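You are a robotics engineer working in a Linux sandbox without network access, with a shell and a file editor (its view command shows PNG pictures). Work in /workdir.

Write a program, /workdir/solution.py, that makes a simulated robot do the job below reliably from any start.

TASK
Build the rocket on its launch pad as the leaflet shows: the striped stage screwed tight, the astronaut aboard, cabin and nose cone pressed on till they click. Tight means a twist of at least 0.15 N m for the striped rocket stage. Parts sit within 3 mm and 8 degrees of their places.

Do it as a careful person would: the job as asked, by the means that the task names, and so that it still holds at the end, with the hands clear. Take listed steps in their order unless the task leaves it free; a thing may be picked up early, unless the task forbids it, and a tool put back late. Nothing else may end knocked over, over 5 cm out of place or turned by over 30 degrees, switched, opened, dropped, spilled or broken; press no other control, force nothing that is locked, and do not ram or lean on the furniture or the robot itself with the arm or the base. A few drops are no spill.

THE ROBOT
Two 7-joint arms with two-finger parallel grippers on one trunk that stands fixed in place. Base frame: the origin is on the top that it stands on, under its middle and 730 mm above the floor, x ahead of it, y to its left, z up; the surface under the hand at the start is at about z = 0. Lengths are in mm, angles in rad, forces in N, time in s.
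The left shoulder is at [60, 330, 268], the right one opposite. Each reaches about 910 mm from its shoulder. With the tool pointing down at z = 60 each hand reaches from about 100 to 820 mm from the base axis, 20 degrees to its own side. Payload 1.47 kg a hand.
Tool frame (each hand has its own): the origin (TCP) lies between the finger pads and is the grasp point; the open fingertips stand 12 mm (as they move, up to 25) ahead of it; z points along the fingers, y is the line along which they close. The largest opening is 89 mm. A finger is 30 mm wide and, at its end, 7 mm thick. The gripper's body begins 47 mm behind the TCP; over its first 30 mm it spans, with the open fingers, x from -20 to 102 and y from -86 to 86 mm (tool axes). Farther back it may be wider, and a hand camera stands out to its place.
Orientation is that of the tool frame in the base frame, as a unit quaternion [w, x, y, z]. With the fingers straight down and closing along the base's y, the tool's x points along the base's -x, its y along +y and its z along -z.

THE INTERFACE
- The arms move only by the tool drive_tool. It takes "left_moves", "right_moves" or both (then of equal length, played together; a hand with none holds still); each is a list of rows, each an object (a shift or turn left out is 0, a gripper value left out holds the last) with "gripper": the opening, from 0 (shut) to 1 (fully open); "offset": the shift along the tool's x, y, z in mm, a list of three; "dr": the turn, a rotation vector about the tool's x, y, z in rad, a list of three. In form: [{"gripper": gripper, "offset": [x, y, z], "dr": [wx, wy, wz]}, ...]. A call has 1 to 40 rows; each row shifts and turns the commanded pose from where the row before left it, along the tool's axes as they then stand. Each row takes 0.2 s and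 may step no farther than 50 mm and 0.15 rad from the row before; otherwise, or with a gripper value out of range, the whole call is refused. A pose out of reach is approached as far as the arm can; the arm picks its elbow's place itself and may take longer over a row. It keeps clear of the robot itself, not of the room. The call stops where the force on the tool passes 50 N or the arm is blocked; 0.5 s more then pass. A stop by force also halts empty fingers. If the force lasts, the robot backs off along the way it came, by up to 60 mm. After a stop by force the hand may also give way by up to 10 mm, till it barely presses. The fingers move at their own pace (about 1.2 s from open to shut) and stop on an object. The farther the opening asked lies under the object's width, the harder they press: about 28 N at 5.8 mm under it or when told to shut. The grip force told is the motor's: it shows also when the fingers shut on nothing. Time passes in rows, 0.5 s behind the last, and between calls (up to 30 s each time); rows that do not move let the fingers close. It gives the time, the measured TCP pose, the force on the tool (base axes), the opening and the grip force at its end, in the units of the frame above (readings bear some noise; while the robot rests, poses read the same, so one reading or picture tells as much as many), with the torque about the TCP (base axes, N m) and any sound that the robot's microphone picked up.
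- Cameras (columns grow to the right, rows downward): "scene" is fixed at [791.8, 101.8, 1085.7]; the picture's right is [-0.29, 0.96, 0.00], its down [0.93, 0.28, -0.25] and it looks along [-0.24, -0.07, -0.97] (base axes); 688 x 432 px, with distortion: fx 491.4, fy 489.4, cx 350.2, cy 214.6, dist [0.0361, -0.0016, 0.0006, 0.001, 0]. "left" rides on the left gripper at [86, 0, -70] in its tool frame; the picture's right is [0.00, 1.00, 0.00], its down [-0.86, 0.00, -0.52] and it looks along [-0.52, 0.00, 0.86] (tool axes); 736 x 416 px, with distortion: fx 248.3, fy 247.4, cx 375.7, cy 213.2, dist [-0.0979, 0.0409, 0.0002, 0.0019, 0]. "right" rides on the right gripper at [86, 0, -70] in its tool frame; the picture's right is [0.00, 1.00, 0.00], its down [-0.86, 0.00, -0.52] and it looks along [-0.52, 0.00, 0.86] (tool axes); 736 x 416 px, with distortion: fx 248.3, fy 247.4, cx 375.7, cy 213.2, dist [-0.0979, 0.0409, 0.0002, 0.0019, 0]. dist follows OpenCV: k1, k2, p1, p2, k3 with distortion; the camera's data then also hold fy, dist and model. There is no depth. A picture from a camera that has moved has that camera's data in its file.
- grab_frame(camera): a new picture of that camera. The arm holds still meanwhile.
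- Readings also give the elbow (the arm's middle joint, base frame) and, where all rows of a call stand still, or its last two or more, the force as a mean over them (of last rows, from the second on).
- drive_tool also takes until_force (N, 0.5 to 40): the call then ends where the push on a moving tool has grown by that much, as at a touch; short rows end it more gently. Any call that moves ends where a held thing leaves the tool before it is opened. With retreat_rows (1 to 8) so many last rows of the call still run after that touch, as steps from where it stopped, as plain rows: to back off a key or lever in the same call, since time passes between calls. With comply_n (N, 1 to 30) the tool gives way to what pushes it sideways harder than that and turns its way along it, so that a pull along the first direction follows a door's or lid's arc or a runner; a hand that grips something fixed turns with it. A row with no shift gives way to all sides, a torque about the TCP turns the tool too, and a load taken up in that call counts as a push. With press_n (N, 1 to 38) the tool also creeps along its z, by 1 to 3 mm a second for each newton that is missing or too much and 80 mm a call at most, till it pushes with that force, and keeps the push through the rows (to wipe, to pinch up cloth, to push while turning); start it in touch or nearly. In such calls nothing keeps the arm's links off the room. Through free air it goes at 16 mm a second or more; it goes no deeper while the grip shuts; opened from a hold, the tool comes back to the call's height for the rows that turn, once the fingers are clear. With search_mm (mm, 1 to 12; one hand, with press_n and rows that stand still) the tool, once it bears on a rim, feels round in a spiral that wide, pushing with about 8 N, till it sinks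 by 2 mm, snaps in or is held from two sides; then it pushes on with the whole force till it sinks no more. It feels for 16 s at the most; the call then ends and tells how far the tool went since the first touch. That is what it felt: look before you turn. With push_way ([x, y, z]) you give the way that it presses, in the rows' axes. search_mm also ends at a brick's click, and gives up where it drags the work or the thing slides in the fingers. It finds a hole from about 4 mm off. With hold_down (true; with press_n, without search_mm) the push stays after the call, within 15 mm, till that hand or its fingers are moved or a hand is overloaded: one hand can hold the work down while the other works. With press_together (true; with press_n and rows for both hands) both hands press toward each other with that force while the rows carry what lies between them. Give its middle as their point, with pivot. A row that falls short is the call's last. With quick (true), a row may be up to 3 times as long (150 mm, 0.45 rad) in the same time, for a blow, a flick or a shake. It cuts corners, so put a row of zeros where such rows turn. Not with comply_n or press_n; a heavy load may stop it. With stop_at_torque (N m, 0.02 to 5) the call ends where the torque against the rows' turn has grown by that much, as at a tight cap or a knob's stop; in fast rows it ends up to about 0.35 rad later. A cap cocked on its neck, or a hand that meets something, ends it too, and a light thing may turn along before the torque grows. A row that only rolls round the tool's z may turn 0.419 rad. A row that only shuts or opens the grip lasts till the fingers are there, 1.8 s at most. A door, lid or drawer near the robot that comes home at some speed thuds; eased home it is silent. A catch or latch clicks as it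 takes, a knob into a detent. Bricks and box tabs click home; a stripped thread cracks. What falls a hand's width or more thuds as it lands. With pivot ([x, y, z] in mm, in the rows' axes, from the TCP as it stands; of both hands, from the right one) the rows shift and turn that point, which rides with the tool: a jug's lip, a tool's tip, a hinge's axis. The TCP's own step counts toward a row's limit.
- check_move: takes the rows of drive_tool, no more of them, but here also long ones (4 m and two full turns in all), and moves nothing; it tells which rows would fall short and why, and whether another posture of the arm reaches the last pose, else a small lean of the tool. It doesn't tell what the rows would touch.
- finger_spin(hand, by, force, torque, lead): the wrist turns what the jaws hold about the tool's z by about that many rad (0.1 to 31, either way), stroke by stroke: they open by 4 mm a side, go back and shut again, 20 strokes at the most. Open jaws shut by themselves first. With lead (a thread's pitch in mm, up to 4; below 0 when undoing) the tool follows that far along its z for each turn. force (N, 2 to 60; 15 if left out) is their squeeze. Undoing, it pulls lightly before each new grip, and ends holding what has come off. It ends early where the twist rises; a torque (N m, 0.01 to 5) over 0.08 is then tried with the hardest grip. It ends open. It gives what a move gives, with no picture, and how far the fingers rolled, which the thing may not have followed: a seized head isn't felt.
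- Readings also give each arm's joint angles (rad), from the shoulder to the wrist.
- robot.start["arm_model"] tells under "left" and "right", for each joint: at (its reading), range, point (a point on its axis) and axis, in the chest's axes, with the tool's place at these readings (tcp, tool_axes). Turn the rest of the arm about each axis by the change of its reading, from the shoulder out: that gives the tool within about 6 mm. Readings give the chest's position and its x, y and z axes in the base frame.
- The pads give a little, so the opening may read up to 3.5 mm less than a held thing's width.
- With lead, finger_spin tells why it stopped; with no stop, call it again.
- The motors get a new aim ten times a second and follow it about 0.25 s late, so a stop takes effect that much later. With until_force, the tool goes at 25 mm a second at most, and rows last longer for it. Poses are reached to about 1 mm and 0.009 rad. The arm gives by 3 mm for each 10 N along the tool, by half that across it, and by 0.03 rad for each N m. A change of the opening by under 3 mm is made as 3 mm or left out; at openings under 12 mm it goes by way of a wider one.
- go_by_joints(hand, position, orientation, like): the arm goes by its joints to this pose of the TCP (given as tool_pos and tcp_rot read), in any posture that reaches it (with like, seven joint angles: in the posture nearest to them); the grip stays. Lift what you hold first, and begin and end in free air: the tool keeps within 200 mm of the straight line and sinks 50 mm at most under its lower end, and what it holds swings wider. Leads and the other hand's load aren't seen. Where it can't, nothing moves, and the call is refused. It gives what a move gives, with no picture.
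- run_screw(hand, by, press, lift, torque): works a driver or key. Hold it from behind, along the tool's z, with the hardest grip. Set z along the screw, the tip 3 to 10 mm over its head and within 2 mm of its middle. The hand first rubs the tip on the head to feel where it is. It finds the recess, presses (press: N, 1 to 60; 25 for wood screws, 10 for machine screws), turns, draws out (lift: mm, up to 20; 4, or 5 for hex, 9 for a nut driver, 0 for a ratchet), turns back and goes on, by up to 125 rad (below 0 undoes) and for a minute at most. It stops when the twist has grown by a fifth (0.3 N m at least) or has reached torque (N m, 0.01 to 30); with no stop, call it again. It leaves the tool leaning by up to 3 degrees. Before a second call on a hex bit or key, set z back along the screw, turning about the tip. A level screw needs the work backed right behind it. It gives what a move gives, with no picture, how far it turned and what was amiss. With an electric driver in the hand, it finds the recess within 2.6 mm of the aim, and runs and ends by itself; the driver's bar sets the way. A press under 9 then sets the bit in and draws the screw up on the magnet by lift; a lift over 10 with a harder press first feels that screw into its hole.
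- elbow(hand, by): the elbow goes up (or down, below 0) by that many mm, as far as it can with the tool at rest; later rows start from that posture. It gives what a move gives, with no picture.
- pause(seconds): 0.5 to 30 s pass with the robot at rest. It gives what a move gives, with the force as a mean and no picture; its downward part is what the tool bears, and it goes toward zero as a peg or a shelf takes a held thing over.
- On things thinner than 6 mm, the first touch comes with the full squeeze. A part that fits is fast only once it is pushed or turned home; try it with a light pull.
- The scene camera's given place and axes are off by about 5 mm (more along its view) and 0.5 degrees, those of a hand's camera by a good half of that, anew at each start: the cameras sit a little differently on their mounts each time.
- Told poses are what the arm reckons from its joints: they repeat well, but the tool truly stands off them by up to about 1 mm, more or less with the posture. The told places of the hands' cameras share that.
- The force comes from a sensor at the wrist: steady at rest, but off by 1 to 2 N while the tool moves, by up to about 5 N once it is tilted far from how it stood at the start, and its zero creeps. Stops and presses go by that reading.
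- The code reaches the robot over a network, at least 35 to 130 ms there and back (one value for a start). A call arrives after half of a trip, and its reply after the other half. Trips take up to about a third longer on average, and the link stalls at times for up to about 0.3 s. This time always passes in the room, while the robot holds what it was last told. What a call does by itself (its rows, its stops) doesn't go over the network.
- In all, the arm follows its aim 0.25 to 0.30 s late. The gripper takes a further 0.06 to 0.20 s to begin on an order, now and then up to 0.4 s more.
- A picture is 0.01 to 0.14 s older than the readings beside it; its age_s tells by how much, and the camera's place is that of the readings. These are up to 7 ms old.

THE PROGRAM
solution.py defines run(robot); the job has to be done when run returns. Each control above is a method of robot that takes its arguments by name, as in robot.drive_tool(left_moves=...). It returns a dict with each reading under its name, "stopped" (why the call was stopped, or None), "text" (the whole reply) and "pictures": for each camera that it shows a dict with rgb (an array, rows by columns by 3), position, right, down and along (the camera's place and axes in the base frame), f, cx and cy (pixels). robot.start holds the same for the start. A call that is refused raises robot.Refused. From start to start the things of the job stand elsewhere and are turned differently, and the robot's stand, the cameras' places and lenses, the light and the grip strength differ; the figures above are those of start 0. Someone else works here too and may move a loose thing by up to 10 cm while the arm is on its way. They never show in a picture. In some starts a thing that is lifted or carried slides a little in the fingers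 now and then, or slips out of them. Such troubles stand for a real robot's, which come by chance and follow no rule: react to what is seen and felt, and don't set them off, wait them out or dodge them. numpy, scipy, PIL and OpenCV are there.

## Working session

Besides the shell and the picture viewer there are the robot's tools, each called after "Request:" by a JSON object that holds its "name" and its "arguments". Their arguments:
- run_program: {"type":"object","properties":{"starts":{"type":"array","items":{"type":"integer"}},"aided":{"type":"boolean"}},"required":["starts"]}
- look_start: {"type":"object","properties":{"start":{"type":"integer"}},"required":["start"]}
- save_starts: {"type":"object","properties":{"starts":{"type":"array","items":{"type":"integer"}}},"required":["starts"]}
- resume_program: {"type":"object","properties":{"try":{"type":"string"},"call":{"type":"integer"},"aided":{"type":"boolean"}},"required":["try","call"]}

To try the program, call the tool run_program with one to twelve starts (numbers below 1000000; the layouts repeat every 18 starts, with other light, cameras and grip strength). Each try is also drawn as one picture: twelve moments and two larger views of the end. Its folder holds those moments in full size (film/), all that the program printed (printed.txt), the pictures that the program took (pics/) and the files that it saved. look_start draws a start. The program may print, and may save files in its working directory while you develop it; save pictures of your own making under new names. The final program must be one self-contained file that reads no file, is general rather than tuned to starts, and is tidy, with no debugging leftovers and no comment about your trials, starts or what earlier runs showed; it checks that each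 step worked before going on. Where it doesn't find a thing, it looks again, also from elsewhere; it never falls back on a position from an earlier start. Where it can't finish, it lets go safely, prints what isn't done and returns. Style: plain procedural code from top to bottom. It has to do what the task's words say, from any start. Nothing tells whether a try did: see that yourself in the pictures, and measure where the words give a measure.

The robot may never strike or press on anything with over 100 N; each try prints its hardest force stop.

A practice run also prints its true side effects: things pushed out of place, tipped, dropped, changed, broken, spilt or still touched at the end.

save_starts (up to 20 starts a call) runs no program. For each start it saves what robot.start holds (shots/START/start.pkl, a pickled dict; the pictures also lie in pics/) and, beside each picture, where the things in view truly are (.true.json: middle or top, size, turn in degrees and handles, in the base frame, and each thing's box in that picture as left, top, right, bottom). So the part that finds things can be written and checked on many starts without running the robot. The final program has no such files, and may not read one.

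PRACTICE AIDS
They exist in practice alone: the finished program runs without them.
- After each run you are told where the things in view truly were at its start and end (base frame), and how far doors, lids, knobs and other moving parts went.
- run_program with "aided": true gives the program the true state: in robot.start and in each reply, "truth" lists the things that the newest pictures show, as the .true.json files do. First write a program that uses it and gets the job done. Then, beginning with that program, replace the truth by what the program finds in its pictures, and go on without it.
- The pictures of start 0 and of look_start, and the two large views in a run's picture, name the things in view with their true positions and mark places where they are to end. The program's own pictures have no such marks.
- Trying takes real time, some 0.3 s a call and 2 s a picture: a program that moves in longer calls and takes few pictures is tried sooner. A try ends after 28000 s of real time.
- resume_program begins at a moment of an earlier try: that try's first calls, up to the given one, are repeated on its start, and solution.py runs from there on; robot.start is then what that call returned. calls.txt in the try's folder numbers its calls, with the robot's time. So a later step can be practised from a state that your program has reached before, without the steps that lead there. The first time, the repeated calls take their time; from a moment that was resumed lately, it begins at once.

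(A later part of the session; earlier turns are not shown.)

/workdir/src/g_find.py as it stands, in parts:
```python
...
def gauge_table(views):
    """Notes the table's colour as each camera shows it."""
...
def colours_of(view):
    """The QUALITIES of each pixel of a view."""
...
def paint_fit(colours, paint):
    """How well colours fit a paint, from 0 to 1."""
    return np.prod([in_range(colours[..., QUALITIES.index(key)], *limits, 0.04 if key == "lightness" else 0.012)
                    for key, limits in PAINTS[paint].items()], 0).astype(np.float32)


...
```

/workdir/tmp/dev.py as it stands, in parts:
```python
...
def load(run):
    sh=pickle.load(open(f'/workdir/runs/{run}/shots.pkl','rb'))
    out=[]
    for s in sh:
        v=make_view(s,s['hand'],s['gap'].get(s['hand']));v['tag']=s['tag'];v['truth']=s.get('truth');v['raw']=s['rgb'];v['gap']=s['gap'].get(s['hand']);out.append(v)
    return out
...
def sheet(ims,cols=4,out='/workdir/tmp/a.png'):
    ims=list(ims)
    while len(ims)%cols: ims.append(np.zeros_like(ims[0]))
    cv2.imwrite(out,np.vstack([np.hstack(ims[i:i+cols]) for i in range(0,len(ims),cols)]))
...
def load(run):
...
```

Request:
{"name": "run_program", "arguments": {"starts": [103,271,266,232,250,229], "aided": true}}

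```text
start 103: the program ran to its end; ended at 202 s after 98 calls; force stops 0; side effects: none; picture: runs/039_start103/film.png
truly, at the start (base frame, mm): launch pad middle [446.0, -51.0, 52.0], turned 165.0 degrees; rocket nozzle middle [426.0, -355.0, 24.0], turned -13.0 degrees; slotted tail section middle [366.0, -494.0, 29.0], turned 103.0 degrees; locking ring middle [599.0, -431.0, 17.0], turned 157.0 degrees; rocket fin middle [537.0, 172.0, 43.0], turned 78.0 degrees; rocket fin middle [488.0, 182.0, 43.0], turned 78.0 degrees; rocket fin middle [440.0, 193.0, 43.0], turned 78.0 degrees; rocket fin middle [391.0, 204.0, 43.0], turned 78.0 degrees; astronaut figure middle [526.0, 67.0, 23.0], turned 96.0 degrees; striped rocket stage middle [642.0, -307.0, 34.0], turned -52.0 degrees; rocket cabin middle [652.0, 269.0, 27.0], turned -164.0 degrees; nose cone middle [433.0, 437.0, 20.0], turned 93.0 degrees; hull board middle [477.0, -355.0, 6.0], turned 90.0 degrees; fin board middle [487.0, 245.0, 17.0], turned 78.0 degrees; toy rocket leaflet middle [182.0, -45.0, 133.0], turned 93.0 degrees
truly, at the end (base frame, mm): launch pad middle [446.0, -51.0, 52.0], turned 165.0 degrees; rocket nozzle middle [426.0, -355.0, 24.0], turned -13.0 degrees; slotted tail section middle [366.0, -494.0, 29.0], turned 103.0 degrees; locking ring middle [599.0, -431.0, 17.0], turned 157.0 degrees; rocket fin middle [537.0, 172.0, 43.0], turned 78.0 degrees; rocket fin middle [488.0, 182.0, 43.0], turned 78.0 degrees; rocket fin middle [440.0, 193.0, 43.0], turned 78.0 degrees; rocket fin middle [391.0, 204.0, 43.0], turned 78.0 degrees; astronaut figure middle [526.0, 67.0, 23.0], turned 96.0 degrees; striped rocket stage middle [642.0, -307.0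, 34.0], turned -52.0 degrees; rocket cabin middle [652.0, 269.0, 27.0], turned -164.0 degrees; nose cone middle [433.0, 437.0, 20.0], turned 93.0 degrees; fin board middle [487.0, 245.0, 17.0], turned 78.0 degrees; toy rocket leaflet middle [182.0, -45.0, 133.0], turned 93.0 degrees; green test lead middle [380.0, 490.0, 3.0]; hull board middle [477.0, -355.0, 6.0], turned 90.0 degrees
TRUTH USED leaflet
TRUTH USED pad
dev stop
Not done: make_room pad, put_on nozzle, put_on tail, put_on fin 1, put_on fin 2, put_on fin 3, put_on fin 4, put_on ring, put_on stage, screw_tight stage, put_on cabin, press_home cabin, put_on astronaut, put_on nose, press_home nose
real 331 cpu 65 MB 420 pictures 44 sim 201.7

start 271: the program ran to its end; ended at 208 s after 102 calls; force stops 0; side effects: none; picture: runs/039_start271/film.png
truly, at the start (base frame, mm): launch pad middle [413.0, -106.0, 52.0], turned 90.0 degrees; rocket nozzle middle [576.0, -184.0, 12.0], turned -126.0 degrees; slotted tail section middle [418.0, -293.0, 34.0], turned 110.0 degrees; locking ring middle [392.0, -397.0, 17.0], turned -137.0 degrees; rocket fin middle [532.0, 169.0, 43.0], turned 84.0 degrees; rocket fin middle [482.0, 175.0, 43.0], turned 84.0 degrees; rocket fin middle [433.0, 180.0, 43.0], turned 84.0 degrees; rocket fin middle [383.0, 186.0, 43.0], turned 84.0 degrees; astronaut figure middle [418.0, 54.0, 23.0], turned -31.0 degrees; striped rocket stage middle [652.0, -162.0, 29.0], turned 15.0 degrees; rocket cabin middle [588.0, 253.0, 32.0], turned 165.0 degrees; nose cone middle [509.0, 89.0, 20.0], turned 131.0 degrees; fin board middle [474.0, 237.0, 17.0], turned 84.0 degrees; toy rocket leaflet middle [169.0, -41.0, 133.0], turned 94.0 degrees; hull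 board middle [481.0, -398.0, 6.0], turned 87.0 degrees
truly, at the end (base frame, mm): launch pad middle [413.0, -106.0, 52.0], turned 90.0 degrees; rocket nozzle middle [576.0, -184.0, 12.0], turned -126.0 degrees; slotted tail section middle [418.0, -293.0, 34.0], turned 110.0 degrees; locking ring middle [392.0, -397.0, 17.0], turned -137.0 degrees; rocket fin middle [532.0, 169.0, 43.0], turned 84.0 degrees; rocket fin middle [482.0, 175.0, 43.0], turned 84.0 degrees; rocket fin middle [433.0, 180.0, 43.0], turned 84.0 degrees; rocket fin middle [383.0, 186.0, 43.0], turned 84.0 degrees; astronaut figure middle [418.0, 54.0, 23.0], turned -31.0 degrees; striped rocket stage middle [652.0, -162.0, 29.0], turned 15.0 degrees; rocket cabin middle [588.0, 253.0, 32.0], turned 165.0 degrees; nose cone middle [509.0, 89.0, 20.0], turned 131.0 degrees; fin board middle [474.0, 237.0, 17.0], turned 84.0 degrees; toy rocket leaflet middle [169.0, -41.0, 133.0], turned 94.0 degrees; hull board middle [481.0, -398.0, 6.0], turned 87.0 degrees; green test lead middle [381.0, 490.0, 3.0]
TRUTH USED fin board
dev stop
Not done: make_room pad, put_on nozzle, put_on tail, put_on fin 1, put_on fin 2, put_on fin 3, put_on fin 4, put_on ring, put_on stage, screw_tight stage, put_on cabin, press_home cabin, put_on astronaut, put_on nose, press_home nose
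real 398 cpu 97 MB 421 pictures 44 sim 208.0

start 266: the program ran to its end; ended at 240 s after 111 calls; force stops 0; side effects: none; picture: runs/039_start266/film.png
truly, at the start (base frame, mm): launch pad middle [385.0, 80.0, 52.0], turned 26.0 degrees; rocket nozzle middle [353.0, -248.0, 20.0], turned -108.0 degrees; slotted tail section middle [90.0, -117.0, 34.0], turned -136.0 degrees; locking ring middle [183.0, -262.0, 17.0], turned -169.0 degrees; rocket fin middle [639.0, 156.0, 43.0], turned 46.0 degrees; rocket fin middle [603.0, 191.0, 43.0], turned 46.0 degrees; rocket fin middle [567.0, 225.0, 43.0], turned 46.0 degrees; rocket fin middle [531.0, 259.0, 43.0], turned 46.0 degrees; astronaut figure middle [776.0, 121.0, 23.0], turned -135.0 degrees; striped rocket stage middle [262.0, -96.0, 41.0], turned 85.0 degrees; rocket cabin middle [671.0, 56.0, 26.0], turned -66.0 degrees; nose cone middle [736.0, 444.0, 20.0], turned -82.0 degrees; toy rocket leaflet middle [228.0, 256.0, 133.0], turned 41.0 degrees; hull board middle [222.0, -164.0, 6.0], turned 41.0 degrees; fin board middle [635.0, 245.0, 17.0], turned 46.0 degrees
truly, at the end (base frame, mm): launch pad middle [389.0, 132.0, 52.0], turned 25.0 degrees; rocket nozzle middle [353.0, -248.0, 20.0], turned -108.0 degrees; slotted tail section middle [90.0, -117.0, 34.0], turned -136.0 degrees; locking ring middle [183.0, -262.0, 17.0], turned -169.0 degrees; rocket fin middle [639.0, 156.0, 43.0], turned 46.0 degrees; rocket fin middle [603.0, 191.0, 43.0], turned 46.0 degrees; rocket fin middle [567.0, 225.0, 43.0], turned 46.0 degrees; rocket fin middle [531.0, 259.0, 43.0], turned 46.0 degrees; astronaut figure middle [776.0, 121.0, 23.0], turned -135.0 degrees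; striped rocket stage middle [262.0, -96.0, 41.0], turned 85.0 degrees; rocket cabin middle [671.0, 56.0, 26.0], turned -66.0 degrees; nose cone middle [736.0, 444.0, 20.0], turned -82.0 degrees; fin board middle [635.0, 245.0, 17.0], turned 46.0 degrees; toy rocket leaflet middle [242.0, 249.0, 133.0], turned 43.0 degrees; green test lead middle [757.0, 502.0, 3.0]; green lead plug middle [659.0, 546.0, 7.0], turned 45.0 degrees
dev stop
Not done: make_room pad, put_on nozzle, put_on tail, put_on fin 1, put_on fin 2, put_on fin 3, put_on fin 4, put_on ring, put_on stage, screw_tight stage, put_on cabin, press_home cabin, put_on astronaut, put_on nose, press_home nose
real 473 cpu 138 MB 420 pictures 44 sim 239.7

start 232: the program ran to its end; ended at 206 s after 100 calls; force stops 0; side effects: none; picture: runs/039_start232/film.png
truly, at the start (base frame, mm): launch pad middle [455.0, 6.0, 52.0], turned 93.0 degrees; rocket nozzle middle [543.0, -163.0, 24.0], turned 14.0 degrees; slotted tail section middle [458.0, -335.0, 34.0], turned 123.0 degrees; locking ring middle [632.0, 1.0, 5.0], turned -168.0 degrees; rocket fin middle [551.0, 275.0, 43.0], turned 84.0 degrees; rocket fin middle [501.0, 280.0, 43.0], turned 84.0 degrees; rocket fin middle [451.0, 285.0, 43.0], turned 84.0 degrees; rocket fin middle [401.0, 290.0, 43.0], turned 84.0 degrees; astronaut figure middle [586.0, 118.0, 23.0], turned 166.0 degrees; striped rocket stage middle [467.0, -85.0, 29.0], turned -179.0 degrees; rocket cabin middle [392.0, 150.0, 20.0], turned -92.0 degrees; nose cone middle [335.0, 526.0, 20.0], turned -178.0 degrees; hull board middle [505.0, -247.0, 6.0], turned 85.0 degrees; toy rocket leaflet middle [180.0, -2.0, 133.0], turned 93.0 degrees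; fin board middle [492.0, 342.0, 17.0], turned 84.0 degrees
truly, at the end (base frame, mm): launch pad middle [455.0, 6.0, 52.0], turned 93.0 degrees; rocket nozzle middle [543.0, -163.0, 24.0], turned 14.0 degrees; slotted tail section middle [458.0, -335.0, 34.0], turned 123.0 degrees; locking ring middle [632.0, 1.0, 5.0], turned -168.0 degrees; rocket fin middle [551.0, 275.0, 43.0], turned 84.0 degrees; rocket fin middle [501.0, 280.0, 43.0], turned 84.0 degrees; rocket fin middle [451.0, 285.0, 43.0], turned 84.0 degrees; rocket fin middle [401.0, 290.0, 43.0], turned 84.0 degrees; astronaut figure middle [586.0, 118.0, 23.0], turned 166.0 degrees; striped rocket stage middle [467.0, -85.0, 29.0], turned -179.0 degrees; rocket cabin middle [392.0, 150.0, 20.0], turned -92.0 degrees; nose cone middle [335.0, 526.0, 20.0], turned -178.0 degrees; fin board middle [492.0, 342.0, 17.0], turned 84.0 degrees; green test lead middle [381.0, 590.0, 3.0]; green lead plug middle [280.0, 552.0, 7.0], turned 90.0 degrees; toy rocket leaflet middle [180.0, -2.0, 133.0], turned 93.0 degrees
dev stop
Not done: make_room pad, put_on nozzle, put_on tail, put_on fin 1, put_on fin 2, put_on fin 3, put_on fin 4, put_on ring, put_on stage, screw_tight stage, put_on cabin, press_home cabin, put_on astronaut, put_on nose, press_home nose
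real 419 cpu 111 MB 420 pictures 44 sim 205.6

start 250: the program ran to its end; ended at 215 s after 100 calls; force stops 0; side effects: none; picture: runs/039_start250/film.png
truly, at the start (base frame, mm): launch pad middle [455.0, 6.0, 52.0], turned 93.0 degrees; rocket nozzle middle [543.0, -163.0, 24.0], turned 14.0 degrees; slotted tail section middle [458.0, -335.0, 34.0], turned 123.0 degrees; locking ring middle [632.0, 1.0, 5.0], turned -168.0 degrees; rocket fin middle [551.0, 275.0, 43.0], turned 84.0 degrees; rocket fin middle [501.0, 280.0, 43.0], turned 84.0 degrees; rocket fin middle [451.0, 285.0, 43.0], turned 84.0 degrees; rocket fin middle [401.0, 290.0, 43.0], turned 84.0 degrees; astronaut figure middle [586.0, 118.0, 23.0], turned 166.0 degrees; striped rocket stage middle [467.0, -85.0, 29.0], turned -179.0 degrees; rocket cabin middle [392.0, 150.0, 20.0], turned -92.0 degrees; nose cone middle [335.0, 526.0, 20.0], turned -178.0 degrees; fin board middle [492.0, 342.0, 17.0], turned 84.0 degrees; toy rocket leaflet middle [180.0, -2.0, 133.0], turned 93.0 degrees; hull board middle [505.0, -247.0, 6.0], turned 85.0 degrees; green lead plug middle [280.0, 552.0, 7.0], turned 90.0 degrees
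truly, at the end (base frame, mm): launch pad middle [455.0, 6.0, 52.0], turned 93.0 degrees; rocket nozzle middle [543.0, -163.0, 24.0], turned 14.0 degrees; slotted tail section middle [458.0, -335.0, 34.0], turned 123.0 degrees; locking ring middle [632.0, 1.0, 5.0], turned -168.0 degrees; rocket fin middle [551.0, 275.0, 43.0], turned 84.0 degrees; rocket fin middle [501.0, 280.0, 43.0], turned 84.0 degrees; rocket fin middle [451.0, 285.0, 43.0], turned 84.0 degrees; rocket fin middle [401.0, 290.0, 43.0], turned 84.0 degrees; astronaut figure middle [586.0, 118.0, 23.0], turned 166.0 degrees; striped rocket stage middle [467.0, -85.0, 29.0], turned -179.0 degrees; rocket cabin middle [392.0, 150.0, 20.0], turned -92.0 degrees; nose cone middle [335.0, 526.0, 20.0], turned -178.0 degrees; fin board middle [492.0, 342.0, 17.0], turned 84.0 degrees; hull board middle [505.0, -247.0, 6.0], turned 85.0 degrees; green test lead middle [381.0, 590.0, 3.0]; green lead plug middle [280.0, 552.0, 7.0], turned 90.0 degrees
dev stop
Not done: make_room pad, put_on nozzle, put_on tail, put_on fin 1, put_on fin 2, put_on fin 3, put_on fin 4, put_on ring, put_on stage, screw_tight stage, put_on cabin, press_home cabin, put_on astronaut, put_on nose, press_home nose
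real 417 cpu 108 MB 420 pictures 44 sim 215.0

start 229: the program ran to its end; ended at 194 s after 98 calls; force stops 0; side effects: none; picture: runs/039_start229/film.png
truly, at the start (base frame, mm): launch pad middle [446.0, -51.0, 52.0], turned 165.0 degrees; rocket nozzle middle [426.0, -355.0, 24.0], turned -13.0 degrees; slotted tail section middle [366.0, -494.0, 29.0], turned 103.0 degrees; locking ring middle [599.0, -431.0, 17.0], turned 157.0 degrees; rocket fin middle [537.0, 172.0, 43.0], turned 78.0 degrees; rocket fin middle [488.0, 182.0, 43.0], turned 78.0 degrees; rocket fin middle [440.0, 193.0, 43.0], turned 78.0 degrees; rocket fin middle [391.0, 204.0, 43.0], turned 78.0 degrees; astronaut figure middle [526.0, 67.0, 23.0], turned 96.0 degrees; striped rocket stage middle [642.0, -307.0, 34.0], turned -52.0 degrees; rocket cabin middle [652.0, 269.0, 27.0], turned -164.0 degrees; nose cone middle [433.0, 437.0, 20.0], turned 93.0 degrees; toy rocket leaflet middle [182.0, -45.0, 133.0], turned 93.0 degrees; hull board middle [477.0, -355.0, 6.0], turned 90.0 degrees; fin board middle [487.0, 245.0, 17.0], turned 78.0 degrees
truly, at the end (base frame, mm): launch pad middle [446.0, -51.0, 52.0], turned 165.0 degrees; rocket nozzle middle [426.0, -355.0, 24.0], turned -13.0 degrees; slotted tail section middle [366.0, -494.0, 29.0], turned 103.0 degrees; locking ring middle [599.0, -431.0, 17.0], turned 157.0 degrees; rocket fin middle [537.0, 172.0, 43.0], turned 78.0 degrees; rocket fin middle [488.0, 182.0, 43.0], turned 78.0 degrees; rocket fin middle [440.0, 193.0, 43.0], turned 78.0 degrees; rocket fin middle [391.0, 204.0, 43.0], turned 78.0 degrees; astronaut figure middle [526.0, 67.0, 23.0], turned 96.0 degrees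; striped rocket stage middle [642.0, -307.0, 34.0], turned -52.0 degrees; rocket cabin middle [652.0, 269.0, 27.0], turned -164.0 degrees; nose cone middle [433.0, 437.0, 20.0], turned 93.0 degrees; fin board middle [487.0, 245.0, 17.0], turned 78.0 degrees; toy rocket leaflet middle [182.0, -45.0, 133.0], turned 93.0 degrees; green test lead middle [380.0, 490.0, 3.0]; hull board middle [477.0, -355.0, 6.0], turned 90.0 degrees
dev stop
Not done: make_room pad, put_on nozzle, put_on tail, put_on fin 1, put_on fin 2, put_on fin 3, put_on fin 4, put_on ring, put_on stage, screw_tight stage, put_on cabin, press_home cabin, put_on astronaut, put_on nose, press_home nose
real 351 cpu 77 MB 419 pictures 44 sim 193.9
```

```bash
cd /workdir; cat runs/039_start266/log.txt | cut -c1-170; for s in 103 271 232 250 229; do echo == $s; grep "search.* 680\|pad\|leaflet" runs/039_start$s/log.txt | cut -c1-140; done
```

```text
   search leaflet 7 680 0.10 at [227.6 263.  130. ] tilt 0 | truth off [-0.4  7.  -3. ] tilt 0 dyaw -6.7
   search fin board 7 680 0.22 at [631.5 246.7  17.5] tilt 0
   search hull board 7 680 0.33 at [ 220.6 -162.5    6.1] tilt 0
   search pad 7 680 0.24 at [381.9  80.7  53.1] tilt 0 | truth off [-3.1  0.7  1.1] tilt 0 dyaw 1.8
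   search nozzle 9 680 0.60 at [ 352.5 -248.4   21.4] tilt 28 | truth off [-0.5 -0.4  1.4] tilt 29 dyaw -0.0
   search stage 9 680 0.64 at [261.3 -96.8  42.1] tilt 2 | truth off [-0.7 -0.8  1.1] tilt 0 dyaw 0.0
   search tail 9 680 0.17 at [  98.9 -115.6   48.8] tilt 70 | truth off [ 8.9  1.4 14.8] tilt 0 dyaw 34.1
   search cabin 9 680 0.34 at [669.3  55.5  29.7] tilt 21 | truth off [-1.7 -0.5  3.7] tilt 19 dyaw -0.0
   search ring 9 680 0.64 at [ 183.  -262.9   18.3] tilt 1 | truth off [ 0.  -0.9  1.3] tilt 0 dyaw -0.0
   search nose 9 680 0.38 at [737.2 444.2  14.5] tilt 112 | truth off [ 1.2  0.2 -5.5] tilt 117 dyaw -0.0
   search astronaut 9 680 0.31 at [773.4 119.7  29.3] tilt 2 | truth off [-2.6 -1.3  6.3] tilt 0 dyaw -0.0
   search pad 10 140 0.39 at [388.1 131.7  53.2] tilt 0 | truth off [-0.9 -0.3  1.2] tilt 0 dyaw -0.1
   pad shares [0.   0.   0.02 0.42 0.46 0.53 0.57 0.57 0.59 0.54]
   search nozzle 2 130 0.62 at [ 352.7 -248.1   21. ] tilt 28 | truth off [-0.3 -0.1  1. ] tilt 29 dyaw -0.0
   search stage 2 130 none
   search tail 2 130 0.60 at [  90.1 -117.3   35.3] tilt 0 | truth off [ 0.1 -0.3  1.3] tilt 0 dyaw 0.0
   search cabin 2 130 none
   search ring 2 130 0.64 at [ 183.1 -262.1   18.5] tilt 1 | truth off [ 0.1 -0.1  1.5] tilt 0 dyaw -0.0
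   search stage 2 130 0.70 at [261.9 -96.6  41.5] tilt 0 | truth off [-0.1 -0.6  0.5] tilt 0 dyaw 0.0
   search tail 2 130 none
   search cabin 2 130 0.39 at [669.8  54.9  26.7] tilt 19 | truth off [-1.2 -1.1  0.7] tilt 19 dyaw 0.0
   search ring 2 130 none
   search astronaut 2 130 0.35 at [776.3 119.1  22.1] tilt 4 | truth off [ 0.3 -1.9 -0.9] tilt 0 dyaw 0.0
   . 221.1 drive_tool left  [735.2, 442.1, 140.9] F [0.3, 0.2, -0.6] gap 88.8 the left upper arm leant on something, up to 6 N
   search nose 2 130 0.43 at [735.1 441.9  18. ] tilt 117 | truth off [-0.9 -2.1 -2. ] tilt 117 dyaw 0.0
   search fin 2 2 130 0.43 at [602.1 189.4  43.2] tilt 3 | truth off [-0.9 -1.6  0.2] tilt 2 dyaw 0.1
   leaflet at [234.9 247.3 129.8] tilt 0 | truth off [-7.1 -1.7 -3.2] tilt 0 dyaw -2.7
   pad at [388.2 131.7  52.5] tilt 0 | truth off [-0.8 -0.3  0.5] tilt 0 dyaw -0.4 {'left': [1.3, -1.8, -4.7, 3.4, 11.1, 0.9], 'right': [2.0, 1.4, -1.3, 1.2, 5.7, 6.5], '
== 0 make_room pad time 239.7 call 111 real 473 shots 44
dev stop
Not done: make_room pad, put_on nozzle, put_on tail, put_on fin 1, put_on fin 2, put_on fin 3, put_on fin 4, put_on ring, put_on stage, screw_tight stage, put_on cabin, p
real 473 cpu 138 MB 420 pictures 44 sim 239.7
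== 103
   search leaflet 7 680 0.10 at [374.4 685.3 130. ] tilt 0
TRUTH USED leaflet
   search fin board 7 680 0.30 at [487.3 245.1  16.7] tilt 0
   search hull board 7 680 0.41 at [ 475.4 -355.     5.6] tilt 0 | truth off [-1.6 -0.  -0.4] tilt 0 dyaw -0.1
   search pad 7 680 0.02 at [769.1 614.6  52.2] tilt 0 | truth off [323.1 665.6   0.2] tilt 0 dyaw 43.9
TRUTH USED pad
   search nozzle 9 680 0.74 at [ 426.2 -354.6   24.9] tilt 1 | truth off [0.2 0.4 0.9] tilt 0 dyaw 0.0
   search stage 9 680 0.42 at [ 644.1 -305.8   35. ] tilt 7 | truth off [2.1 1.2 1. ] tilt 17 dyaw 0.0
   search tail 9 680 0.51 at [ 365.1 -493.9   29.8] tilt 19 | truth off [-0.9  0.1  0.8] tilt 19 dyaw -0.3
   search cabin 9 680 0.45 at [653.  269.7  26.5] tilt 25 | truth off [ 1.   0.7 -0.5] tilt 21 dyaw 0.0
   search ring 9 680 0.68 at [ 598.  -432.    17.6] tilt 2 | truth off [-1.  -1.   0.6] tilt 0 dyaw 0.0
   search nose 9 680 0.50 at [434.3 436.9  19.7] tilt 111 | truth off [ 1.3 -0.1 -0.3] tilt 113 dyaw -0.0
   search astronaut 9 680 0.23 at [277.2 590.9   0.7] tilt 137 | truth off [-248.8  523.9  -22.3] tilt 0 dyaw -0.0
   search pad 10 140 0.47 at [446.1 -51.5  53.7] tilt 0 | truth off [ 0.1 -0.5  1.7] tilt 0 dyaw 0.4
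   pad shares [0.39 0.43 0.39 0.32 0.32 0.51 0.48 0.5  0.43 0.51]
   leaflet at [182.  -44.6 130.6] tilt 0 | truth off [-0.   0.4 -2.4] tilt 0 dyaw 0.3
   pad at [446.  -51.7  53.2] tilt 0 | truth off [-0.  -0.7  1.2] tilt 0 dyaw 0.4 {'left': [-2.7, 3.3, -8.5, 2.5, 5.9, 0.7], 'right': [-2.8,
== 0 make_room pad time 201.7 call 98 real 331 shots 44
Not done: make_room pad, put_on nozzle, put_on tail, put_on fin 1, put_on fin 2, put_on fin 3, put_on fin 4, put_on ring, put_on stage, scre
== 271
   search leaflet 7 680 0.34 at [168.1 -41.1 130.2] tilt 0
   search fin board 7 680 none
   search hull board 7 680 0.34 at [ 480.8 -400.2    5.8] tilt 0 | truth off [-0.2 -2.2 -0.2] tilt 0 dyaw 0.2
   search pad 7 680 0.23 at [ 412.8 -106.9   52.1] tilt 0 | truth off [-0.2 -0.9  0.1] tilt 0 dyaw -3.5
   search nozzle 9 680 0.66 at [ 576.6 -184.4   13.1] tilt 0 | truth off [ 0.6 -0.4  1.1] tilt 0 dyaw 0.0
   search stage 9 680 0.47 at [ 652.7 -162.3   29.7] tilt 1 | truth off [ 0.7 -0.3  0.7] tilt 0 dyaw 0.0
   search tail 9 680 0.43 at [ 418.3 -293.2   33.8] tilt 0 | truth off [ 0.3 -0.2 -0.2] tilt 0 dyaw 0.1
   search cabin 9 680 0.41 at [588.4 252.9  31.7] tilt 6 | truth off [ 0.4 -0.1 -0.3] tilt 0 dyaw -0.0
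   search ring 9 680 0.56 at [ 392.5 -397.    17.5] tilt 2 | truth off [ 0.5 -0.   0.5] tilt 0 dyaw 0.0
   search nose 9 680 0.57 at [509.5  89.4  21. ] tilt 114 | truth off [0.5 0.4 1. ] tilt 115 dyaw 0.0
   search astronaut 9 680 0.40 at [418.   54.7  26.2] tilt 0 | truth off [0.  0.7 3.2] tilt 0 dyaw 0.0
   search pad 10 140 0.38 at [ 412.3 -106.3   53.4] tilt 0 | truth off [-0.7 -0.3  1.4] tilt 0 dyaw 0.0
   pad shares [0.38 0.52 0.43 0.4  0.32 0.21 0.42 0.19 0.23 0.18]
   leaflet at [169.  -41.6 130.6] tilt 0 | truth off [-0.  -0.6 -2.4] tilt 0 dyaw 0.3
   pad at [ 413.2 -106.6   53.3] tilt 0 | truth off [ 0.2 -0.6  1.3] tilt 0 dyaw -1.0 {'left': [-0.5, -1.3, 2.1, -0.5, -1.4, 0.4], 'right': 
== 0 make_room pad time 208.0 call 102 real 398 shots 44
Not done: make_room pad, put_on nozzle, put_on tail, put_on fin 1, put_on fin 2, put_on fin 3, put_on fin 4, put_on ring, put_on stage, scre
== 232
   search leaflet 7 680 0.12 at [156.8 -19.1 130. ] tilt 0
   search fin board 7 680 0.34 at [491.6 343.4  17.1] tilt 0 | truth off [-0.4  1.4  0.1] tilt 0 dyaw 0.4
   search hull board 7 680 0.30 at [ 505.  -247.1    5.9] tilt 0
   search pad 7 680 0.21 at [455.    5.1  52. ] tilt 0 | truth off [ 0.  -0.9 -0. ] tilt 0 dyaw 14.2
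   search nozzle 9 680 0.67 at [ 543.1 -162.9   26.1] tilt 1 | truth off [0.1 0.1 2.1] tilt 0 dyaw 0.0
   search stage 9 680 0.52 at [466.6 -86.5  29.3] tilt 77 | truth off [-0.4 -1.5  0.3] tilt 74 dyaw 0.0
   search tail 9 680 0.40 at [ 457.5 -335.5   35.5] tilt 1 | truth off [-0.5 -0.5  1.5] tilt 0 dyaw 0.2
   search cabin 9 680 0.28 at [391.1 148.8  20.1] tilt 2 | truth off [-0.9 -1.2  0.1] tilt 0 dyaw 0.0
   search ring 9 680 0.68 at [631.3   0.5   6. ] tilt 2 | truth off [-0.7 -0.5  1. ] tilt 0 dyaw -0.0
   search nose 9 680 0.38 at [334.9 525.3  18.6] tilt 114 | truth off [-0.1 -0.7 -1.4] tilt 115 dyaw -0.0
   search astronaut 9 680 0.42 at [586.2 117.5  25.6] tilt 1 | truth off [ 0.2 -0.5  2.6] tilt 0 dyaw 0.0
   search pad 10 140 0.52 at [455.4   5.3  53.6] tilt 0 | truth off [ 0.4 -0.7  1.6] tilt 0 dyaw 1.1
   pad shares [0.4  0.58 0.5  0.49 0.51 0.47 0.44 0.47 0.39 0.4 ]
   leaflet at [179.6 -11.9 130. ] tilt 0 | truth off [-0.4 -9.9 -3. ] tilt 0 dyaw 5.1
   pad at [455.2   5.1  53.2] tilt 0 | truth off [ 0.2 -0.9  1.2] tilt 0 dyaw 0.8 {'left': [2.8, 4.3, 5.4, 1.5, 6.1, -7.7], 'right': [3.2, 2
== 0 make_room pad time 205.6 call 100 real 419 shots 44
Not done: make_room pad, put_on nozzle, put_on tail, put_on fin 1, put_on fin 2, put_on fin 3, put_on fin 4, put_on ring, put_on stage, scre
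== 250
   search leaflet 7 680 0.26 at [170.7   3.7 130. ] tilt 0
   search fin board 7 680 0.18 at [488.7 344.1  17.2] tilt 0 | truth off [-3.3  2.1  0.2] tilt 0 dyaw 0.5
   search hull board 7 680 0.39 at [ 504.2 -246.6    6.2] tilt 0
   search pad 7 680 0.27 at [454.9   6.9  52.1] tilt 0 | truth off [-0.1  0.9  0.1] tilt 0 dyaw -1.1
   search nozzle 9 680 0.49 at [ 542.9 -159.7   16.4] tilt 150 | truth off [-0.1  3.3 -7.6] tilt 0 dyaw -0.0
   search stage 9 680 0.53 at [465.8 -85.4  29.5] tilt 76 | truth off [-1.2 -0.4  0.5] tilt 74 dyaw 0.0
   search tail 9 680 0.12 at [317.1 328.2  -0.6] tilt 120 | truth off [-140.9  663.2  -34.6] tilt 0 dyaw -10.8
   search cabin 9 680 0.37 at [391.5 150.4  21.6] tilt 4 | truth off [-0.5  0.4  1.6] tilt 0 dyaw -0.0
   search ring 9 680 0.59 at [629.8   0.9   7.4] tilt 2 | truth off [-2.2 -0.1  2.4] tilt 0 dyaw 0.0
   search nose 9 680 0.51 at [335.  525.4  20.3] tilt 113 | truth off [ 0.  -0.6  0.3] tilt 115 dyaw -0.0
   search astronaut 9 680 0.37 at [586.1 117.8  25.7] tilt 1 | truth off [ 0.1 -0.2  2.7] tilt 0 dyaw -0.0
   search pad 10 140 0.47 at [454.9   5.8  53.4] tilt 0 | truth off [-0.1 -0.2  1.4] tilt 0 dyaw 2.7
   pad shares [0.37 0.41 0.39 0.4  0.46 0.53 0.49 0.48 0.45 0.5 ]
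   leaflet at [176.8   0.3 130.3] tilt 0
   pad at [454.8   5.8  52.8] tilt 0 | truth off [-0.2 -0.2  0.8] tilt 0 dyaw 1.0 {'left': [0.8, 2.5, 2.0, -5.9, 2.3, -7.4], 'right': [-1.7,
== 0 make_room pad time 215.0 call 100 real 417 shots 44
Not done: make_room pad, put_on nozzle, put_on tail, put_on fin 1, put_on fin 2, put_on fin 3, put_on fin 4, put_on ring, put_on stage, scre
== 229
   search leaflet 7 680 0.32 at [182.8 -46.3 130.1] tilt 0
   search fin board 7 680 0.28 at [486.9 245.8  17.3] tilt 0
   search hull board 7 680 0.35 at [ 478.2 -354.6    5.7] tilt 0 | truth off [ 1.2  0.4 -0.3] tilt 0 dyaw 0.1
   search pad 7 680 0.37 at [446.5 -51.   52.2] tilt 0 | truth off [ 0.5 -0.   0.2] tilt 0 dyaw 6.5
   search nozzle 9 680 0.66 at [ 428.  -355.3   26.6] tilt 1 | truth off [ 2.  -0.3  2.6] tilt 0 dyaw -0.0
   search stage 9 680 0.53 at [ 645.6 -305.7   33. ] tilt 5 | truth off [ 3.6  1.3 -1. ] tilt 17 dyaw 0.0
   search tail 9 680 0.52 at [ 367.5 -493.7   32.1] tilt 18 | truth off [1.5 0.3 3.1] tilt 19 dyaw -0.1
   search cabin 9 680 0.44 at [651.3 270.3  25.3] tilt 22 | truth off [-0.7  1.3 -1.7] tilt 21 dyaw -0.0
   search ring 9 680 0.64 at [ 599.1 -431.2   20.7] tilt 1 | truth off [ 0.1 -0.2  3.7] tilt 0 dyaw 0.0
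   search nose 9 680 0.58 at [432.5 437.4  20. ] tilt 112 | truth off [-0.5  0.4  0. ] tilt 113 dyaw -0.0
   search astronaut 9 680 0.45 at [525.6  67.3  24.4] tilt 0 | truth off [-0.4  0.3  1.4] tilt 0 dyaw 0.0
   search pad 10 140 0.55 at [445.6 -50.8  53.1] tilt 0 | truth off [-0.4  0.2  1.1] tilt 0 dyaw 0.4
   pad shares [0.47 0.57 0.55 0.56 0.53 0.45 0.53 0.49 0.42 0.36]
   leaflet at [182.3 -45.9 130.4] tilt 0 | truth off [ 0.3 -0.9 -2.6] tilt 0 dyaw 0.8
   pad at [445.7 -51.2  52.4] tilt 0 | truth off [-0.3 -0.2  0.4] tilt 0 dyaw 0.1 {'left': [-2.4, -0.8, -4.2, 2.9, 2.0, 0.7], 'right': [0.8,
== 0 make_room pad time 193.9 call 98 real 351 shots 44
Not done: make_room pad, put_on nozzle, put_on tail, put_on fin 1, put_on fin 2, put_on fin 3, put_on fin 4, put_on ring, put_on stage, scre
```

```bash
cd /workdir; export OMP_NUM_THREADS=1; cat > tmp/t80.py <<'E'
exec(open('/workdir/tmp/dev.py').read())
ims=[]
for a in sys.argv[1:]:
    run,i=a.split(':');sh=load(run);v=sh[int(i)];gauge_table(sh[:7])
    c=colours_of(v)
    rs=lambda x:cv2.resize(np.clip(x,0,255).astype(np.uint8),(490,290))
    ims+=[rs(v['raw'][...,::-1]),cv2.applyColorMap(rs(128+c[...,0]*400),cv2.COLORMAP_JET),rs(np.dstack([paint_fit(c,p)*255 for p in ('slate','grey','paper')]))]
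    del sh
sheet(ims,3)
E
python3 tmp/t80.py 039_start103:6 039_start271:6 038_start210:6 039_start266:6 039_start232:6
```

```text
(no output)
```

View /workdir/tmp/a.png

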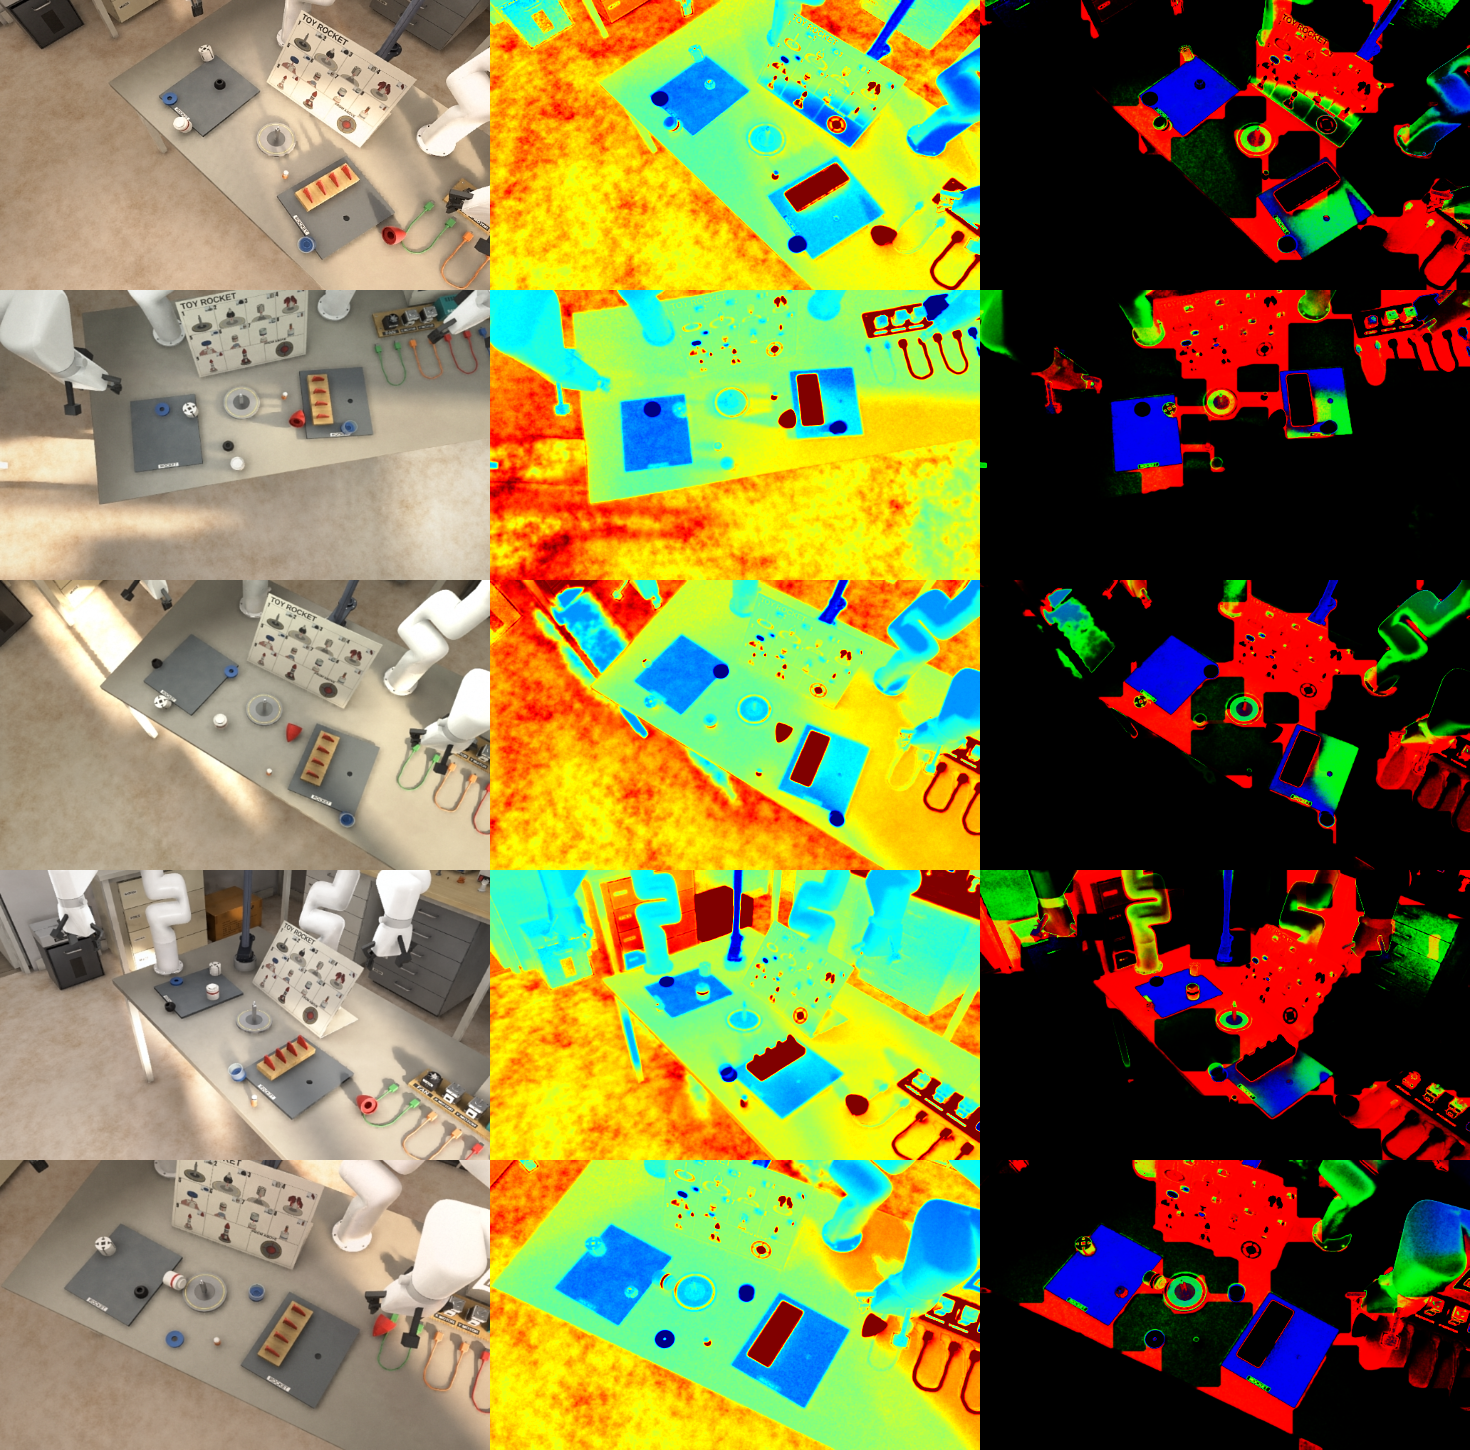

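```bash
cd /workdir; export OMP_NUM_THREADS=1; ls runs/*/shots.pkl | tr '\n' ' '; cat > tmp/mksurvey.py <<'E'
# makes a compact survey data set from the runs
import pickle,glob,os,sys
os.makedirs('/workdir/tmp/sv',exist_ok=True)
for f in sorted(glob.glob('/workdir/runs/*/shots.pkl')):
    run=f.split('/')[-2];n=int(run[:3])
    if n<16: continue
    sh=pickle.load(open(f,'rb'))
    if not sh or sh[0].get('time',0)>25 or 'arms' not in sh[0]: continue
    keep=[s for s in sh if s['tag'].split(':')[0] in('overview','survey','study_pad') and s['tag'].endswith(':')] if n>17 else sh
    T={}
    t0=os.path.dirname(f)+'/truth0.pkl'
    for t in (pickle.load(open(t0,'rb')) if os.path.exists(t0) else [t for s in sh[:60] for t in s.get('truth') or []]):
        if 'centre' in t: T.setdefault(t['name'],t)
    print(run,len(keep),len(T),sorted(set(s['tag'] for s in keep)))
    if T and len(keep)>=7: pickle.dump((keep,T),open(f'/workdir/tmp/sv/{run}.pkl','wb'))
E
python3 tmp/mksurvey.py; du -sh tmp/sv; df -h . | tail -1
```

```text
runs/004_start0/shots.pkl runs/005_start0/shots.pkl runs/006_start0/shots.pkl runs/007_start0/shots.pkl runs/008_start0/shots.pkl runs/009_start0/shots.pkl runs/010_start0/shots.pkl runs/011_start0/shots.pkl runs/012_start0/shots.pkl runs/013_start0/shots.pkl runs/014_start0/shots.pkl runs/015_start0/shots.pkl runs/015_start14/shots.pkl runs/016_start18/shots.pkl runs/016_start19/shots.pkl runs/016_start20/shots.pkl runs/016_start21/shots.pkl runs/016_start22/shots.pkl runs/016_start23/shots.pkl runs/016_start24/shots.pkl runs/016_start25/shots.pkl runs/016_start26/shots.pkl runs/017_start27/shots.pkl runs/017_start28/shots.pkl runs/017_start29/shots.pkl runs/017_start30/shots.pkl runs/017_start31/shots.pkl runs/017_start32/shots.pkl runs/017_start33/shots.pkl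 runs/017_start34/shots.pkl runs/017_start35/shots.pkl runs/018_start19/shots.pkl runs/018_start21/shots.pkl runs/020_start22/shots.pkl runs/020_start23/shots.pkl runs/021_start24/shots.pkl runs/021_start25/shots.pkl runs/022_start24/shots.pkl runs/022_start25/shots.pkl runs/023_start42/shots.pkl runs/023_start44/shots.pkl runs/023_start45/shots.pkl runs/023_start47/shots.pkl runs/024_start26/shots.pkl runs/024_start27/shots.pkl runs/024_start28/shots.pkl runs/024_start29/shots.pkl runs/025_start30/shots.pkl runs/025_start31/shots.pkl runs/025_start32/shots.pkl runs/025_start33/shots.pkl runs/025_start34/shots.pkl runs/025_start35/shots.pkl runs/025_start37/shots.pkl runs/025_start65/shots.pkl runs/026_start30/shots.pkl runs/027_start30/shots.pkl runs/028_start30/shots.pkl runs/029_start36/shots.pkl runs/029_start38/shots.pkl runs/029_start39/shots.pkl runs/029_start40/shots.pkl runs/029_start41/shots.pkl runs/030_start36/shots.pkl runs/031_start36/shots.pkl runs/032_start36/shots.pkl runs/032_start38/shots.pkl runs/032_start40/shots.pkl runs/032_start41/shots.pkl runs/032_start43/shots.pkl runs/032_start46/shots.pkl runs/038_start209/shots.pkl runs/038_start210/shots.pkl runs/038_start247/shots.pkl runs/038_start274/shots.pkl runs/039_start103/shots.pkl runs/039_start229/shots.pkl runs/039_start232/shots.pkl runs/039_start250/shots.pkl runs/039_start266/shots.pkl runs/039_start271/shots.pkl 016_start18 7 12 ['survey']
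016_start19 7 12 ['survey']
016_start20 7 12 ['survey']
016_start21 7 12 ['survey']
016_start22 7 13 ['survey']
016_start23 7 12 ['survey']
016_start24 7 12 ['survey']
016_start25 7 12 ['survey']
016_start26 7 12 ['survey']
017_start27 7 12 ['survey']
017_start28 7 12 ['survey']
017_start29 7 12 ['survey']
017_start30 7 13 ['survey']
017_start31 7 12 ['survey']
017_start32 7 12 ['survey']
017_start33 7 12 ['survey']
017_start34 7 12 ['survey']
017_start35 7 12 ['survey']
018_start19 19 15 ['overview:', 'study_pad:', 'survey:']
018_start21 19 15 ['overview:', 'study_pad:', 'survey:']
020_start22 19 15 ['overview:', 'study_pad:', 'survey:']
020_start23 19 14 ['overview:', 'study_pad:', 'survey:']
022_start24 19 14 ['overview:', 'study_pad:', 'survey:']
022_start25 19 15 ['overview:', 'study_pad:', 'survey:']
023_start42 19 14 ['overview:', 'study_pad:', 'survey:']
023_start44 19 14 ['overview:', 'study_pad:', 'survey:']
023_start45 27 15 ['overview:', 'study_pad:', 'survey:']
023_start47 19 15 ['overview:', 'study_pad:', 'survey:']
024_start26 19 14 ['overview:', 'study_pad:', 'survey:']
024_start27 19 14 ['overview:', 'study_pad:', 'survey:']
024_start28 19 15 ['overview:', 'study_pad:', 'survey:']
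024_start29 19 15 ['overview:', 'study_pad:', 'survey:']
025_start30 36 14 ['overview:', 'study_pad:', 'survey:']
025_start31 19 15 ['overview:', 'study_pad:', 'survey:']
025_start32 19 14 ['overview:', 'study_pad:', 'survey:']
025_start33 19 14 ['overview:', 'study_pad:', 'survey:']
025_start34 19 14 ['overview:', 'study_pad:', 'survey:']
025_start35 19 14 ['overview:', 'study_pad:', 'survey:']
025_start37 19 15 ['overview:', 'study_pad:', 'survey:']
025_start65 19 15 ['overview:', 'study_pad:', 'survey:']
029_start36 19 14 ['overview:', 'study_pad:', 'survey:']
029_start38 19 15 ['overview:', 'study_pad:', 'survey:']
029_start39 19 15 ['overview:', 'study_pad:', 'survey:']
029_start40 19 15 ['overview:', 'study_pad:', 'survey:']
029_start41 19 15 ['overview:', 'study_pad:', 'survey:']
032_start36 19 14 ['overview:', 'study_pad:', 'survey:']
032_start38 19 15 ['overview:', 'study_pad:', 'survey:']
032_start40 19 15 ['overview:', 'study_pad:', 'survey:']
032_start41 19 15 ['overview:', 'study_pad:', 'survey:']
032_start43 19 15 ['overview:', 'study_pad:', 'survey:']
032_start46 19 15 ['overview:', 'study_pad:', 'survey:']
038_start209 19 15 ['overview:', 'study_pad:', 'survey:']
038_start210 19 15 ['overview:', 'study_pad:', 'survey:']
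038_start247 19 15 ['overview:', 'study_pad:', 'survey:']
038_start274 19 15 ['overview:', 'study_pad:', 'survey:']
039_start103 28 15 ['overview:', 'study_pad:', 'survey:']
039_start229 28 15 ['overview:', 'study_pad:', 'survey:']
039_start232 28 15 ['overview:', 'study_pad:', 'survey:']
039_start250 28 15 ['overview:', 'study_pad:', 'survey:']
039_start266 28 15 ['overview:', 'study_pad:', 'survey:']
039_start271 28 15 ['overview:', 'study_pad:', 'survey:']
899M	tmp/sv
/dev/vda        252G  9.7G   72G  12% /
```

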